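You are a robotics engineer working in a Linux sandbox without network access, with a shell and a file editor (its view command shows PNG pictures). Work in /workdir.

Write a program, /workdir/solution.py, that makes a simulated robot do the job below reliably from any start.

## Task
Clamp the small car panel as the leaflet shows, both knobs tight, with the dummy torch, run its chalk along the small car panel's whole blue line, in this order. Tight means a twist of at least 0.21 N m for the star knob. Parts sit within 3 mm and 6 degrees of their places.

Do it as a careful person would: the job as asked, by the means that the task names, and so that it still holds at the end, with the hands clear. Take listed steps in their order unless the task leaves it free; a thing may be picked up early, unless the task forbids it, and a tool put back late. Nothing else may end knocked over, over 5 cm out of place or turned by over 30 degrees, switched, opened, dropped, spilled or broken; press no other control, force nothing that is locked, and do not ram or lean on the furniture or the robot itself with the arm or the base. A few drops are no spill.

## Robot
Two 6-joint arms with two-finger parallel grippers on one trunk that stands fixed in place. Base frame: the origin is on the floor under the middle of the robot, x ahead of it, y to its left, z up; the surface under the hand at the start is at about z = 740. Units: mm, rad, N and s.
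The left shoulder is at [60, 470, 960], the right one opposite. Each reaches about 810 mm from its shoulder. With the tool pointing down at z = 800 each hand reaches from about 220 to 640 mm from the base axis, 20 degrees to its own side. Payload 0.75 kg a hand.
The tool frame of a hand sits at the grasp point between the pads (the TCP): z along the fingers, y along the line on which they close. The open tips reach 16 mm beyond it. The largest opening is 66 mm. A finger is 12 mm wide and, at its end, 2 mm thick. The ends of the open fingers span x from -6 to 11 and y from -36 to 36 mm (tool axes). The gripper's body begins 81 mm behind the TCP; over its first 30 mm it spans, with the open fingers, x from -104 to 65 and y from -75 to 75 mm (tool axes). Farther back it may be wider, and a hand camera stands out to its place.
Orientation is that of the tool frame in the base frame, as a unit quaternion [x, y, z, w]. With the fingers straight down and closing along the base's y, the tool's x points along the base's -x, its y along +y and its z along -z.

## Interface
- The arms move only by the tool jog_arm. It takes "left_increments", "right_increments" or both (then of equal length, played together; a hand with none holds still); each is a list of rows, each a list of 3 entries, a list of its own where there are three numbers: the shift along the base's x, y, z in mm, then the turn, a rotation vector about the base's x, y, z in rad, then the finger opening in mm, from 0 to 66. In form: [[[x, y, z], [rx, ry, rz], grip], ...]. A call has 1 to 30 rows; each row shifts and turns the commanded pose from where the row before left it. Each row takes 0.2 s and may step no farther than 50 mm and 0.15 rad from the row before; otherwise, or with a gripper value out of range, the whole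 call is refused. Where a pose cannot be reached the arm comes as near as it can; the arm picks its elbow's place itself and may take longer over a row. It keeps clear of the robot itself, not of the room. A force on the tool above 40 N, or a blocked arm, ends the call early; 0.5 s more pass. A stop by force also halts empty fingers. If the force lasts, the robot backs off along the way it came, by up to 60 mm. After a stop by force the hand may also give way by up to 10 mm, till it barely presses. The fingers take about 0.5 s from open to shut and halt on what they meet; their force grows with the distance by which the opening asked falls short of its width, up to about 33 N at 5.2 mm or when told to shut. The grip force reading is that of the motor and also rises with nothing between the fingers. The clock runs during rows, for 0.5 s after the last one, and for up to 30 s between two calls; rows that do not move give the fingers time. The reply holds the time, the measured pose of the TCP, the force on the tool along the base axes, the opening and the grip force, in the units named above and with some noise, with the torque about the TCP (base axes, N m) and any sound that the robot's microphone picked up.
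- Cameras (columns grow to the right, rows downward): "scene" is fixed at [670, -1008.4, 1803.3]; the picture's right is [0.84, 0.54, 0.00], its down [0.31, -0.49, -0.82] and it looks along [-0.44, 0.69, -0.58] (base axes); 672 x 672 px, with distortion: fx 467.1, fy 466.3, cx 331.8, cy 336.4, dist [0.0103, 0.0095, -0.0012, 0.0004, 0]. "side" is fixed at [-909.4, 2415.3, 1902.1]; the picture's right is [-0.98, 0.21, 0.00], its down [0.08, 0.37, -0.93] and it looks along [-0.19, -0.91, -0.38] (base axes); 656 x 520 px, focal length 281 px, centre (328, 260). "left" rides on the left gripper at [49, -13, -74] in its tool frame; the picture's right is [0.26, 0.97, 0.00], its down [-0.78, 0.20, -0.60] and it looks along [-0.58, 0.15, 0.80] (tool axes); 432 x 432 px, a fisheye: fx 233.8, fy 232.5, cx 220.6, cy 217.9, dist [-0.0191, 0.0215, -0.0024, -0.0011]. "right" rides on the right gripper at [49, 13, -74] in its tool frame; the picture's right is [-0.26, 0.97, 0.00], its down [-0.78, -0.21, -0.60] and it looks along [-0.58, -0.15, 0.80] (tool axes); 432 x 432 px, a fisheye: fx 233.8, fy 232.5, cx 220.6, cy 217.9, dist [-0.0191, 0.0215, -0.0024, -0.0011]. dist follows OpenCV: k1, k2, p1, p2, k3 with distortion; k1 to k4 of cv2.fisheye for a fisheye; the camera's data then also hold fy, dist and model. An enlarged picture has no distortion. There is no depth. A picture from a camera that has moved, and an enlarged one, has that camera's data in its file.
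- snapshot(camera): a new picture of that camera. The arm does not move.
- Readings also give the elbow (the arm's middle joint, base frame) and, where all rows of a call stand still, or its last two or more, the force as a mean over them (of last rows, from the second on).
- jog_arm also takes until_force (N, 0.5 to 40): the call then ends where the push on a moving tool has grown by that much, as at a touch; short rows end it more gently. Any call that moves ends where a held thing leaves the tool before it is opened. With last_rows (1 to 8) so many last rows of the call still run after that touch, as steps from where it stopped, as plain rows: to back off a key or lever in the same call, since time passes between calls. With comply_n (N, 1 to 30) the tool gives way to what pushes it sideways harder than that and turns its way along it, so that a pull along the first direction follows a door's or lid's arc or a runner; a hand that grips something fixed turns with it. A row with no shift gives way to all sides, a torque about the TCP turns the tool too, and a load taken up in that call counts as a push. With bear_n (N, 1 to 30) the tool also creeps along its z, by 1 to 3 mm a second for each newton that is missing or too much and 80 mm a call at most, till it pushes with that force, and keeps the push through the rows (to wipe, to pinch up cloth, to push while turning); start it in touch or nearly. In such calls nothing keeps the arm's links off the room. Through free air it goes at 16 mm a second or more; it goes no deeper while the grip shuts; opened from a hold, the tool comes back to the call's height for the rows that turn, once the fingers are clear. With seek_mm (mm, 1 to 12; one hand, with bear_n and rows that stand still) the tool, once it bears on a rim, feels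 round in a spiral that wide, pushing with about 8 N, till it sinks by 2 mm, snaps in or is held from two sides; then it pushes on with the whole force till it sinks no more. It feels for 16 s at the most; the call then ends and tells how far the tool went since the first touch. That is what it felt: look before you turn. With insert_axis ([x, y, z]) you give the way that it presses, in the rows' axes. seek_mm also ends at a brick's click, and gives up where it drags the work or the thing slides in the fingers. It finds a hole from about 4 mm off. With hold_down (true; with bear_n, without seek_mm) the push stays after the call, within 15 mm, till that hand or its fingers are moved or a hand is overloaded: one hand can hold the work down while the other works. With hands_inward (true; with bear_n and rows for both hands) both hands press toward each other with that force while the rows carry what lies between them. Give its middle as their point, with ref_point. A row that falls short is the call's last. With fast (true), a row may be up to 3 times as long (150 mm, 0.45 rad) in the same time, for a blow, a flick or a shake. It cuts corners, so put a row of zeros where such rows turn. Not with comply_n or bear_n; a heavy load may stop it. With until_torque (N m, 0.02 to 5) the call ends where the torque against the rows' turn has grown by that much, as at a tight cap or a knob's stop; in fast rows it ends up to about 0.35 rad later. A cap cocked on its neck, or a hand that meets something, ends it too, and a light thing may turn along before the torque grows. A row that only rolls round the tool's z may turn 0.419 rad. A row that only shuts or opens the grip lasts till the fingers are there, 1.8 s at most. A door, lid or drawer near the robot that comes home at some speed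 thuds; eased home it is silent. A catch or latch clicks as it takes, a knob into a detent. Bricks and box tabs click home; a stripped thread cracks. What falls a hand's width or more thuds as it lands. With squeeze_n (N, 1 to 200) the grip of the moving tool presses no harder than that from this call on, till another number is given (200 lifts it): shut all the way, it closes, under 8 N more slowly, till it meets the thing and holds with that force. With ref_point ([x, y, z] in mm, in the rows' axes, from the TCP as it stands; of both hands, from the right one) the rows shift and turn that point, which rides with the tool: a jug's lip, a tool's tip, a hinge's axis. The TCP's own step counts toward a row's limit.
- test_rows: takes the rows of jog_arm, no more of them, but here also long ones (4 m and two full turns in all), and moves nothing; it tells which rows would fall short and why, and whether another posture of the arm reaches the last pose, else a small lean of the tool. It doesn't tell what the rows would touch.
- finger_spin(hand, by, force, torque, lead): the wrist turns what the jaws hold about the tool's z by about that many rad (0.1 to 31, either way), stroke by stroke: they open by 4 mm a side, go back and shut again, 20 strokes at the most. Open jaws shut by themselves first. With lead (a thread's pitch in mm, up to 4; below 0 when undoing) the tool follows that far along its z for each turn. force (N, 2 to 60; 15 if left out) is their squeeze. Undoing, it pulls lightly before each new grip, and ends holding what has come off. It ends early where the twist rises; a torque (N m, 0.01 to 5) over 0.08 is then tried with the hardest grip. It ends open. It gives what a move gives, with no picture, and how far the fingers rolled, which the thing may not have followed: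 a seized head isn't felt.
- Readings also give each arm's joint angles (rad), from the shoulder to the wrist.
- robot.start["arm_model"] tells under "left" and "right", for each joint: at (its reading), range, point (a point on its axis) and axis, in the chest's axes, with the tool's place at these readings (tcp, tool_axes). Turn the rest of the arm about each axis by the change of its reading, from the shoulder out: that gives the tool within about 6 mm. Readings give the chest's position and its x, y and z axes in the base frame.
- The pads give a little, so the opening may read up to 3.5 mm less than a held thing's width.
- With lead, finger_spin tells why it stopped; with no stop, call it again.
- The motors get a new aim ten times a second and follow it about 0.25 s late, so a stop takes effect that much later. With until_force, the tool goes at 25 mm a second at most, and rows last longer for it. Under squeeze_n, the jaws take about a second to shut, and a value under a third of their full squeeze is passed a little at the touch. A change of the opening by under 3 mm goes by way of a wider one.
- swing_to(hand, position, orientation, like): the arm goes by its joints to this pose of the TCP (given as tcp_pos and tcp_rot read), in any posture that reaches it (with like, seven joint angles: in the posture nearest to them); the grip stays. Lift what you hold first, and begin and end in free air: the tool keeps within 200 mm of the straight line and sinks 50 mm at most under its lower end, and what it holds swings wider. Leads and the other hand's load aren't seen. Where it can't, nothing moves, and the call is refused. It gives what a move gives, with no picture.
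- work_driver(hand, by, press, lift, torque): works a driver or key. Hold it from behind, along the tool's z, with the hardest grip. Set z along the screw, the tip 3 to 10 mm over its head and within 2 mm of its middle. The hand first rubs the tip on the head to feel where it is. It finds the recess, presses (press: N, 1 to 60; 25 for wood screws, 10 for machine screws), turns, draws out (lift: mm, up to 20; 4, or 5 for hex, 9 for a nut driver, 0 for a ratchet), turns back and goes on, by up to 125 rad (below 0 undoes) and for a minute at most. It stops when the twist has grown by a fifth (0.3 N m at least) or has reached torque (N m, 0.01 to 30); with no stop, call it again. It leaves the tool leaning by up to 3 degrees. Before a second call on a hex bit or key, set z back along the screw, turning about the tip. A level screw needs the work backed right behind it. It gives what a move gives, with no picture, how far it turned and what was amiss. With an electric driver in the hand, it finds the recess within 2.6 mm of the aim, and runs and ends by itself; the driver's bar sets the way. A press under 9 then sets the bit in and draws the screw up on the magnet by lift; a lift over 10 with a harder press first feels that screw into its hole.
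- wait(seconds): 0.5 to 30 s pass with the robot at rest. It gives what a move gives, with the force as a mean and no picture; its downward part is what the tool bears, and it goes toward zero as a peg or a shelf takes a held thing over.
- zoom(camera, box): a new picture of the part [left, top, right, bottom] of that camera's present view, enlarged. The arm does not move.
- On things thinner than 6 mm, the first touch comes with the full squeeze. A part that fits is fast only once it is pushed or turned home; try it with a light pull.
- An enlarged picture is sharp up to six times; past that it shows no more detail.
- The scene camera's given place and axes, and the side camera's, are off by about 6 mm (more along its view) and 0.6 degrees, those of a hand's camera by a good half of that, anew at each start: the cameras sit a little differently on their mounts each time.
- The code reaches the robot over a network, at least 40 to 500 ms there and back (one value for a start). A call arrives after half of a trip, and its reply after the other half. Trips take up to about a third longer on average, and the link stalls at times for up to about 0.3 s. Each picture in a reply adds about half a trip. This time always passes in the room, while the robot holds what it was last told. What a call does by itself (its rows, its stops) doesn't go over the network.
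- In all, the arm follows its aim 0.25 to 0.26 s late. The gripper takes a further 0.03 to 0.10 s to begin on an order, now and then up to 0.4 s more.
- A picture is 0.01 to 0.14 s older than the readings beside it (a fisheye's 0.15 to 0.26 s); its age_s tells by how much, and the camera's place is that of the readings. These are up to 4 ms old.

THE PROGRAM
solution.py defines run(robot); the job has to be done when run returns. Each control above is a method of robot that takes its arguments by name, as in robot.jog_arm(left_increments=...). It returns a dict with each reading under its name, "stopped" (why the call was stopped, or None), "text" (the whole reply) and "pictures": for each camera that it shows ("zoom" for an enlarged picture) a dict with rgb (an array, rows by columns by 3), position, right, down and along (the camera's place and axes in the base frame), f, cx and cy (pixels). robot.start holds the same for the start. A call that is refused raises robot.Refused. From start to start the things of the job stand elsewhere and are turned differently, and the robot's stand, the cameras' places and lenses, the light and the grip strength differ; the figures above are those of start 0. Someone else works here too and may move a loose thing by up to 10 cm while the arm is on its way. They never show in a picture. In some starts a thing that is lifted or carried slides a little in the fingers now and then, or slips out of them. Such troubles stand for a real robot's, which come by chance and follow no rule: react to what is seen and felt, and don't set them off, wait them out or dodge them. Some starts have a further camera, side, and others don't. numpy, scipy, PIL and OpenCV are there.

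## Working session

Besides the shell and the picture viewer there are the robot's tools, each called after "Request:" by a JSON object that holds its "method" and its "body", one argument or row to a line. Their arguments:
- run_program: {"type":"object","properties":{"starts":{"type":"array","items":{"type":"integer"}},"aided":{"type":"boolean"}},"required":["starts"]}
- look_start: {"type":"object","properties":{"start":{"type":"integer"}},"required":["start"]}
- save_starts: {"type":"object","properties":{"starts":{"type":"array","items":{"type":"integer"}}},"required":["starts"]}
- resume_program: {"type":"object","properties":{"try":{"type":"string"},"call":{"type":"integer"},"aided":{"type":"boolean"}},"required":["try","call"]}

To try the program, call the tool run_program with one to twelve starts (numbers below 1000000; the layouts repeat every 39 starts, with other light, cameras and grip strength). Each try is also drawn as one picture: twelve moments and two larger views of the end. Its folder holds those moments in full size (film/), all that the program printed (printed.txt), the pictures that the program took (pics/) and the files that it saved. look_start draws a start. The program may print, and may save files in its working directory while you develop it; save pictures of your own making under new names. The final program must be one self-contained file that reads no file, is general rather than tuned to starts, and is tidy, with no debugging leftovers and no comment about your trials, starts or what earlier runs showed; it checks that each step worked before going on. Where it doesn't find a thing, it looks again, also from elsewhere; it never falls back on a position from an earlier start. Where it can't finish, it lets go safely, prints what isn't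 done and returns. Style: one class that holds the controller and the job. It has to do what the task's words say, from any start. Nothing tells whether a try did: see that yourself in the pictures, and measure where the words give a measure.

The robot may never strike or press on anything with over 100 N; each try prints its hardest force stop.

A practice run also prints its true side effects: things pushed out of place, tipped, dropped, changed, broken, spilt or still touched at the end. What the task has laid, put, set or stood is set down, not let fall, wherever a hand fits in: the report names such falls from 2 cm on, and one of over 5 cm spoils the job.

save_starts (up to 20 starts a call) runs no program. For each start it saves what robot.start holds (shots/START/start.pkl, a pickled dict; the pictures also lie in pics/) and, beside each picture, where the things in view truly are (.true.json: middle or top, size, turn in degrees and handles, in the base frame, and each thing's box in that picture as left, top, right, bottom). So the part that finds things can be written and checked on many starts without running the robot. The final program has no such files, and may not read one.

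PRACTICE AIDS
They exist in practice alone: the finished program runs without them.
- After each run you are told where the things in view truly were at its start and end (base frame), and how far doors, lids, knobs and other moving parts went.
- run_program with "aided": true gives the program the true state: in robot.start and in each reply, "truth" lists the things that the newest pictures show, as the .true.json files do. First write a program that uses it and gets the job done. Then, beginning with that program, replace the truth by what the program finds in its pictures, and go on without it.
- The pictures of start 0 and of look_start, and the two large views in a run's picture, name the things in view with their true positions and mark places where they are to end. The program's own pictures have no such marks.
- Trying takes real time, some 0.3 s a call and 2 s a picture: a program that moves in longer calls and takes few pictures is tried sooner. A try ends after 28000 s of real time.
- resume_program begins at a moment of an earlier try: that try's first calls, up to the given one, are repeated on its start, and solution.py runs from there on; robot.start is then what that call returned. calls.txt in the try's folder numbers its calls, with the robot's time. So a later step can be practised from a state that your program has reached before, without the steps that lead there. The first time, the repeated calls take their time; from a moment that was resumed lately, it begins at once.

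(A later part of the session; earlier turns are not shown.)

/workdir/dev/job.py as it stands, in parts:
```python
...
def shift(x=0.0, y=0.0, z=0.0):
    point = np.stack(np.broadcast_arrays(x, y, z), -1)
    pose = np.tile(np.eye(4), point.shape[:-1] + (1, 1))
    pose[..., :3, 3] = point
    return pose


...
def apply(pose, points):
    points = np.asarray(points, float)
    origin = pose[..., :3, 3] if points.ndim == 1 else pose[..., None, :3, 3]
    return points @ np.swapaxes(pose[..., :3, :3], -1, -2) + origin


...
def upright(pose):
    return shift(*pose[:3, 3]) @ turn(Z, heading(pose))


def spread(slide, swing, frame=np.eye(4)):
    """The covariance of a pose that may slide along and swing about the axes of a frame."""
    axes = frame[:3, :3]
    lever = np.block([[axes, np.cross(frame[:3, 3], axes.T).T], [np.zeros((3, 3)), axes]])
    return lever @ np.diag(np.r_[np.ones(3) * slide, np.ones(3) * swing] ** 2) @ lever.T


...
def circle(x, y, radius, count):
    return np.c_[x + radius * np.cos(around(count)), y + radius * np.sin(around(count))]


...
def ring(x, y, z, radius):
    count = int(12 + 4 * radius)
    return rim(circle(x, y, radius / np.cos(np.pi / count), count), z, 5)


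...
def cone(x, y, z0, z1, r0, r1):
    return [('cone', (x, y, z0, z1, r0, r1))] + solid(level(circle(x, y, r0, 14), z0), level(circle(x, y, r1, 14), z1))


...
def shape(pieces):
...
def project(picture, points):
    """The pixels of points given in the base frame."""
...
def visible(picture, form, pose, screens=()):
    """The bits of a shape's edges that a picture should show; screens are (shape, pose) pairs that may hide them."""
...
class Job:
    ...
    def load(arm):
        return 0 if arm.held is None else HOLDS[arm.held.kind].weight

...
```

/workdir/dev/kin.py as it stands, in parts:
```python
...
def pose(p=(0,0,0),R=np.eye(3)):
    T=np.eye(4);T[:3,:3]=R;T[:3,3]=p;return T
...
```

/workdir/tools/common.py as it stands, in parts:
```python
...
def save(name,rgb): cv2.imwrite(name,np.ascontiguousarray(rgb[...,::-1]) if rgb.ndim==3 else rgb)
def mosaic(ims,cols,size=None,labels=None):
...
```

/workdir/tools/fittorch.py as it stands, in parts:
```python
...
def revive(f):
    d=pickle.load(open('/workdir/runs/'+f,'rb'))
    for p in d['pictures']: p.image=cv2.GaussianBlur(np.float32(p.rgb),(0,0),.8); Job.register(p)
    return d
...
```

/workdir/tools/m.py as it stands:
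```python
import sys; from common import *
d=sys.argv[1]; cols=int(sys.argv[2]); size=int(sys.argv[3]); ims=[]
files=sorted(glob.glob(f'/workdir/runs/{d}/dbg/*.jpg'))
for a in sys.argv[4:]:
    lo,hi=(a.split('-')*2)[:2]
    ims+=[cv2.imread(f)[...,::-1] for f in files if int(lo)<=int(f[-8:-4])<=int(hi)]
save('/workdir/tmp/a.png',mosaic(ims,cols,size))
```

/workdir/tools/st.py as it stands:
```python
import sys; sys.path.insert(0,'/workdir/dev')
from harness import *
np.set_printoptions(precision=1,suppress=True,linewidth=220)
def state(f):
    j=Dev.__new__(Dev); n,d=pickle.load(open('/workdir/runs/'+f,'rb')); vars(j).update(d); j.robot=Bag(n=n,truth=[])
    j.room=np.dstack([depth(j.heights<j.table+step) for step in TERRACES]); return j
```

```bash
cd /workdir/tools && python3 m.py 029_start1 4 330 214 218 223 228 251 256 261 213; cat ../runs/029_start15/printed.txt | tail -5 | cut -c1-300; grep -h "locate" ../runs/029_*/log.txt | awk '{s[$4]=s[$4]" "$5} END{for(k in s) print k,s[k]}' | cut -c1-330
```

```text
MARK knob1 call 592
MARK knob2 call 653
MARK tight1 call 762
LookupError: the fingers missed the knob
MARK error call 962
rail  0.87 0.83 0.88 0.86 0.83 0.86 0.8 0.06 0.9 0.84 0.86 0.89 0.86 0.88 0.84 0.85 0.84 0.87 0.84 0.85 0.83 0.81 0.82 0.85 0.85 0.86 0.84 0.86 0.79 0.87 0.84 0.82 0.84 0.88 0.85 0.85 0.83 0.87 0.85 0.91 0.85 0.8 0.81 0.87 0.86 0.83 0.72
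panel  0.88 0.91 0.67 0.59 0.9 0.89 0.92 0.87
strap  0.83 0.75 0.88 0.82 0.62 0.59 0.55 0.81 0.74 0.83 0.77 0.73 0.6 0.71 0.96 0.97 0.86 0.67 0.78 0.66 0.72
pin  0.63 0.37 0.67 0.53 0.57 0.57 0.41 0.62 0.46 0.59 0.55 0.65 0.6 0.64 0.6 0.7 0.72 0.66 0.7 0.76 0.74 0.72 0.75 0.55 0.58 0.66 0.66 0.66 0.54 0.63 0.46 0.78 0.73
knob  0.85 0.69 0.8 0.75 0.82 0.81 0.83 0.82 0.82 0.77 0.85 0.74 0.79 0.85 0.83 0.83 0.76 0.71 0.81 0.71 0.77 0.84
collar  0.77 0.72 0.67 0.67 0.68 0.73 0.7 0.71 0.73 0.78 0.68 0.76 0.64 0.66 0.68 0.8 0.7 0.66 0.62
```

View /workdir/tmp/a.png

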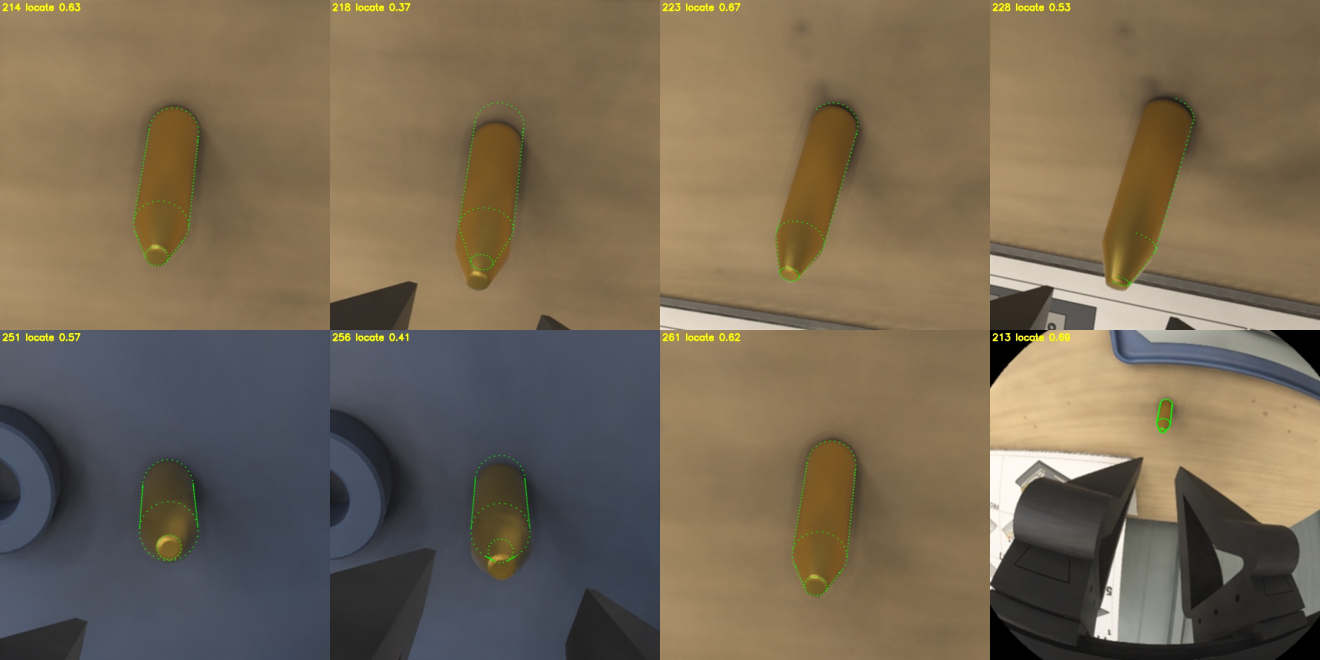

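```bash
cd /workdir/tools && ls ../runs/029_start1/pics | sed -n '100,104p'; sed -n '212,219p' ../runs/029_start1/calls.txt | cut -c1-120; cat > t7.py <<'E'
from fittorch import *
import json
d='029_start1'
J=[json.load(open(f)) for f in sorted(glob.glob(f'/workdir/runs/{d}/pics/*.json')) if 'true' not in f]
print(J[-1])
S=pickle.load(open('/workdir/shots/1/start.pkl','rb'))
class R: start=S
j=Job(R)
for n in (213,217,222,227,250,255):
    D=revive(f'{d}/dbg/{n:04d}_locate.pkl'); p=D['pictures'][0]
    c=(p.read@j.arms[0].mount)[:3,3]
    near=sorted(range(len(J)),key=lambda i:norm(c-J[i]['position']))[:2]
    Z2=revive(f'{d}/dbg/{n+1:04d}_locate.pkl')
    t=min([t for t in D['truth'] if 'pin' in t['name']],key=lambda t:norm(t['centre']-D['sight'].pose[:3,3]))
    print(n,[np.array(J[i]['position'])-c for i in sorted(near)],D['sight'].pose[:3,3],round(D['sight'].score,2),Z2['sight'].pose[:3,3],t['centre'],t['size'])
E
python3 t7.py
```

```text
196_right.png
198_right.json
198_right.png
199_zoom.json
199_zoom.png
212 286.4 s jog_arm
213 286.5 s snapshot
214 286.6 s zoom
215 287.7 s jog_arm
216 289.1 s jog_arm
217 289.1 s snapshot
218 289.2 s zoom
219 291.9 s jog_arm
{'position': [463.4, 276.8, 839.5], 'right': [0.9506, 0.2616, -0.1672], 'down': [0.2756, -0.4628, 0.8425], 'along': [0.143, -0.8469, -0.5121], 'f': 233.8, 'cx': 220.6, 'cy': 217.9, 'fy': 232.5, 'dist': [-0.0191, 0.0215, -0.0024, -0.0011], 'model': 'fisheye', 'age_s': 0.227}
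213 [array([ 0.1,  0.1, -0.1]), array([ 0.1,  0.1, -0.1])] [694.4 300.9 741.4] 0.69 [692.9 301.3 744.1] [685.0, 310.0, 758.0] [10.0, 10.0, 36.0]
217 [array([ 0.1, -0.1, -0.2]), array([ 0. ,  0. , -0.2])] [690.5 302.4 740.1] 0.67 [692.  301.7 738.5] [685.0, 310.0, 758.0] [10.0, 10.0, 36.0]
222 [array([ 0.5, -0.2,  0.4]), array([ 0.5, -0.2,  0.3])] [664.4  42.6 741. ] 0.66 [662.8  43.4 743.3] [659.0, 51.0, 758.0] [10.0, 10.0, 36.0]
227 [array([ 0.2, -0.3, -0.1]), array([ 0.2, -0.3,  0. ])] [663.8  43.9 740.9] 0.67 [666.7  41.9 740.1] [659.0, 51.0, 758.0] [10.0, 10.0, 36.0]
250 [array([ 0.3, -0.2,  0. ]), array([ 0.3, -0.2, -0.1])] [477.  345.  745.5] 0.66 [476.9 345.  746.1] [470.0, 351.0, 763.0] [10.0, 10.0, 36.0]
255 [array([ 0.2, -0.5, -0.1]), array([ 0.2, -0.2, -0.3])] [475.6 346.  744.7] 0.62 [476.7 345.4 741.9] [470.0, 351.0, 763.0] [10.0, 10.0, 36.0]
```

```bash
cd /workdir/tools && cat ../runs/029_start1/pics/218_zoom.json; echo; cat > t7.py <<'E'
from fittorch import *
from off import draw
import inspect
ims=[]
d='029_start1'
def pin(L=36,c=28,r=2,mid=False): return shape(cone(0,0,0,c,5,5)+cone(0,0,c,L,5,r)+ring(0,0,0,5)+ring(0,0,L,r)+(ring(0,0,c,5) if mid else []))
for n in (217,227,255,213):
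    D=revive(f'{d}/dbg/{n:04d}_locate.pkl'); p=D['pictures'][0]; z=revive(f'{d}/dbg/{n+1:04d}_locate.pkl')['pictures'][0]
    g=upright(D['sight'].pose); f=pin()
    for pic in (p,z):
        ss=[fit([pic],f,g@shift(x,y),spread([3,3,.01],.001),(1.5,1,.6,.35)) for x,y in [(0,0),*circle(0,0,3,6)]]
        s=max(ss,key=lambda s:s.score); print(n,s.pose[:3,3],round(s.score,2),round(ss[0].score,2))
        c=project(pic,apply(s.pose,[0,0,18])); k=6 if pic is p else 1
        im=cv2.warpAffine(pic.rgb,np.array([[k,0,216-k*c[0]],[0,k,216-k*c[1]]]),(432,432),flags=cv2.INTER_CUBIC)
        for x,y in (visible(pic,f,s.pose).pixels-c)*k+216: cv2.circle(im,(int(x*16),int(y*16)),10,(0,255,0),-1,cv2.LINE_AA,4)
        ims.append(im)
save('/workdir/tmp/a.png',mosaic(ims,4,330))
E
python3 t7.py
```

```text
217 [690.16 302.37 740.1 ] 0.71 0.71
217 [695.63 301.3  740.1 ] 0.62 0.62
227 [663.92  43.9  740.86] 0.82 0.82
227 [666.99  41.58 740.86] 0.68 0.68
255 [475.28 346.2  744.65] 0.66 0.66
255 [476.98 345.11 744.66] 0.57 0.57
213 [694.34 300.99 741.36] 0.76 0.76
213 [694.44 301.12 741.36] 0.65 0.65cat: ../runs/029_start1/pics/218_zoom.json: No such file or directory
```

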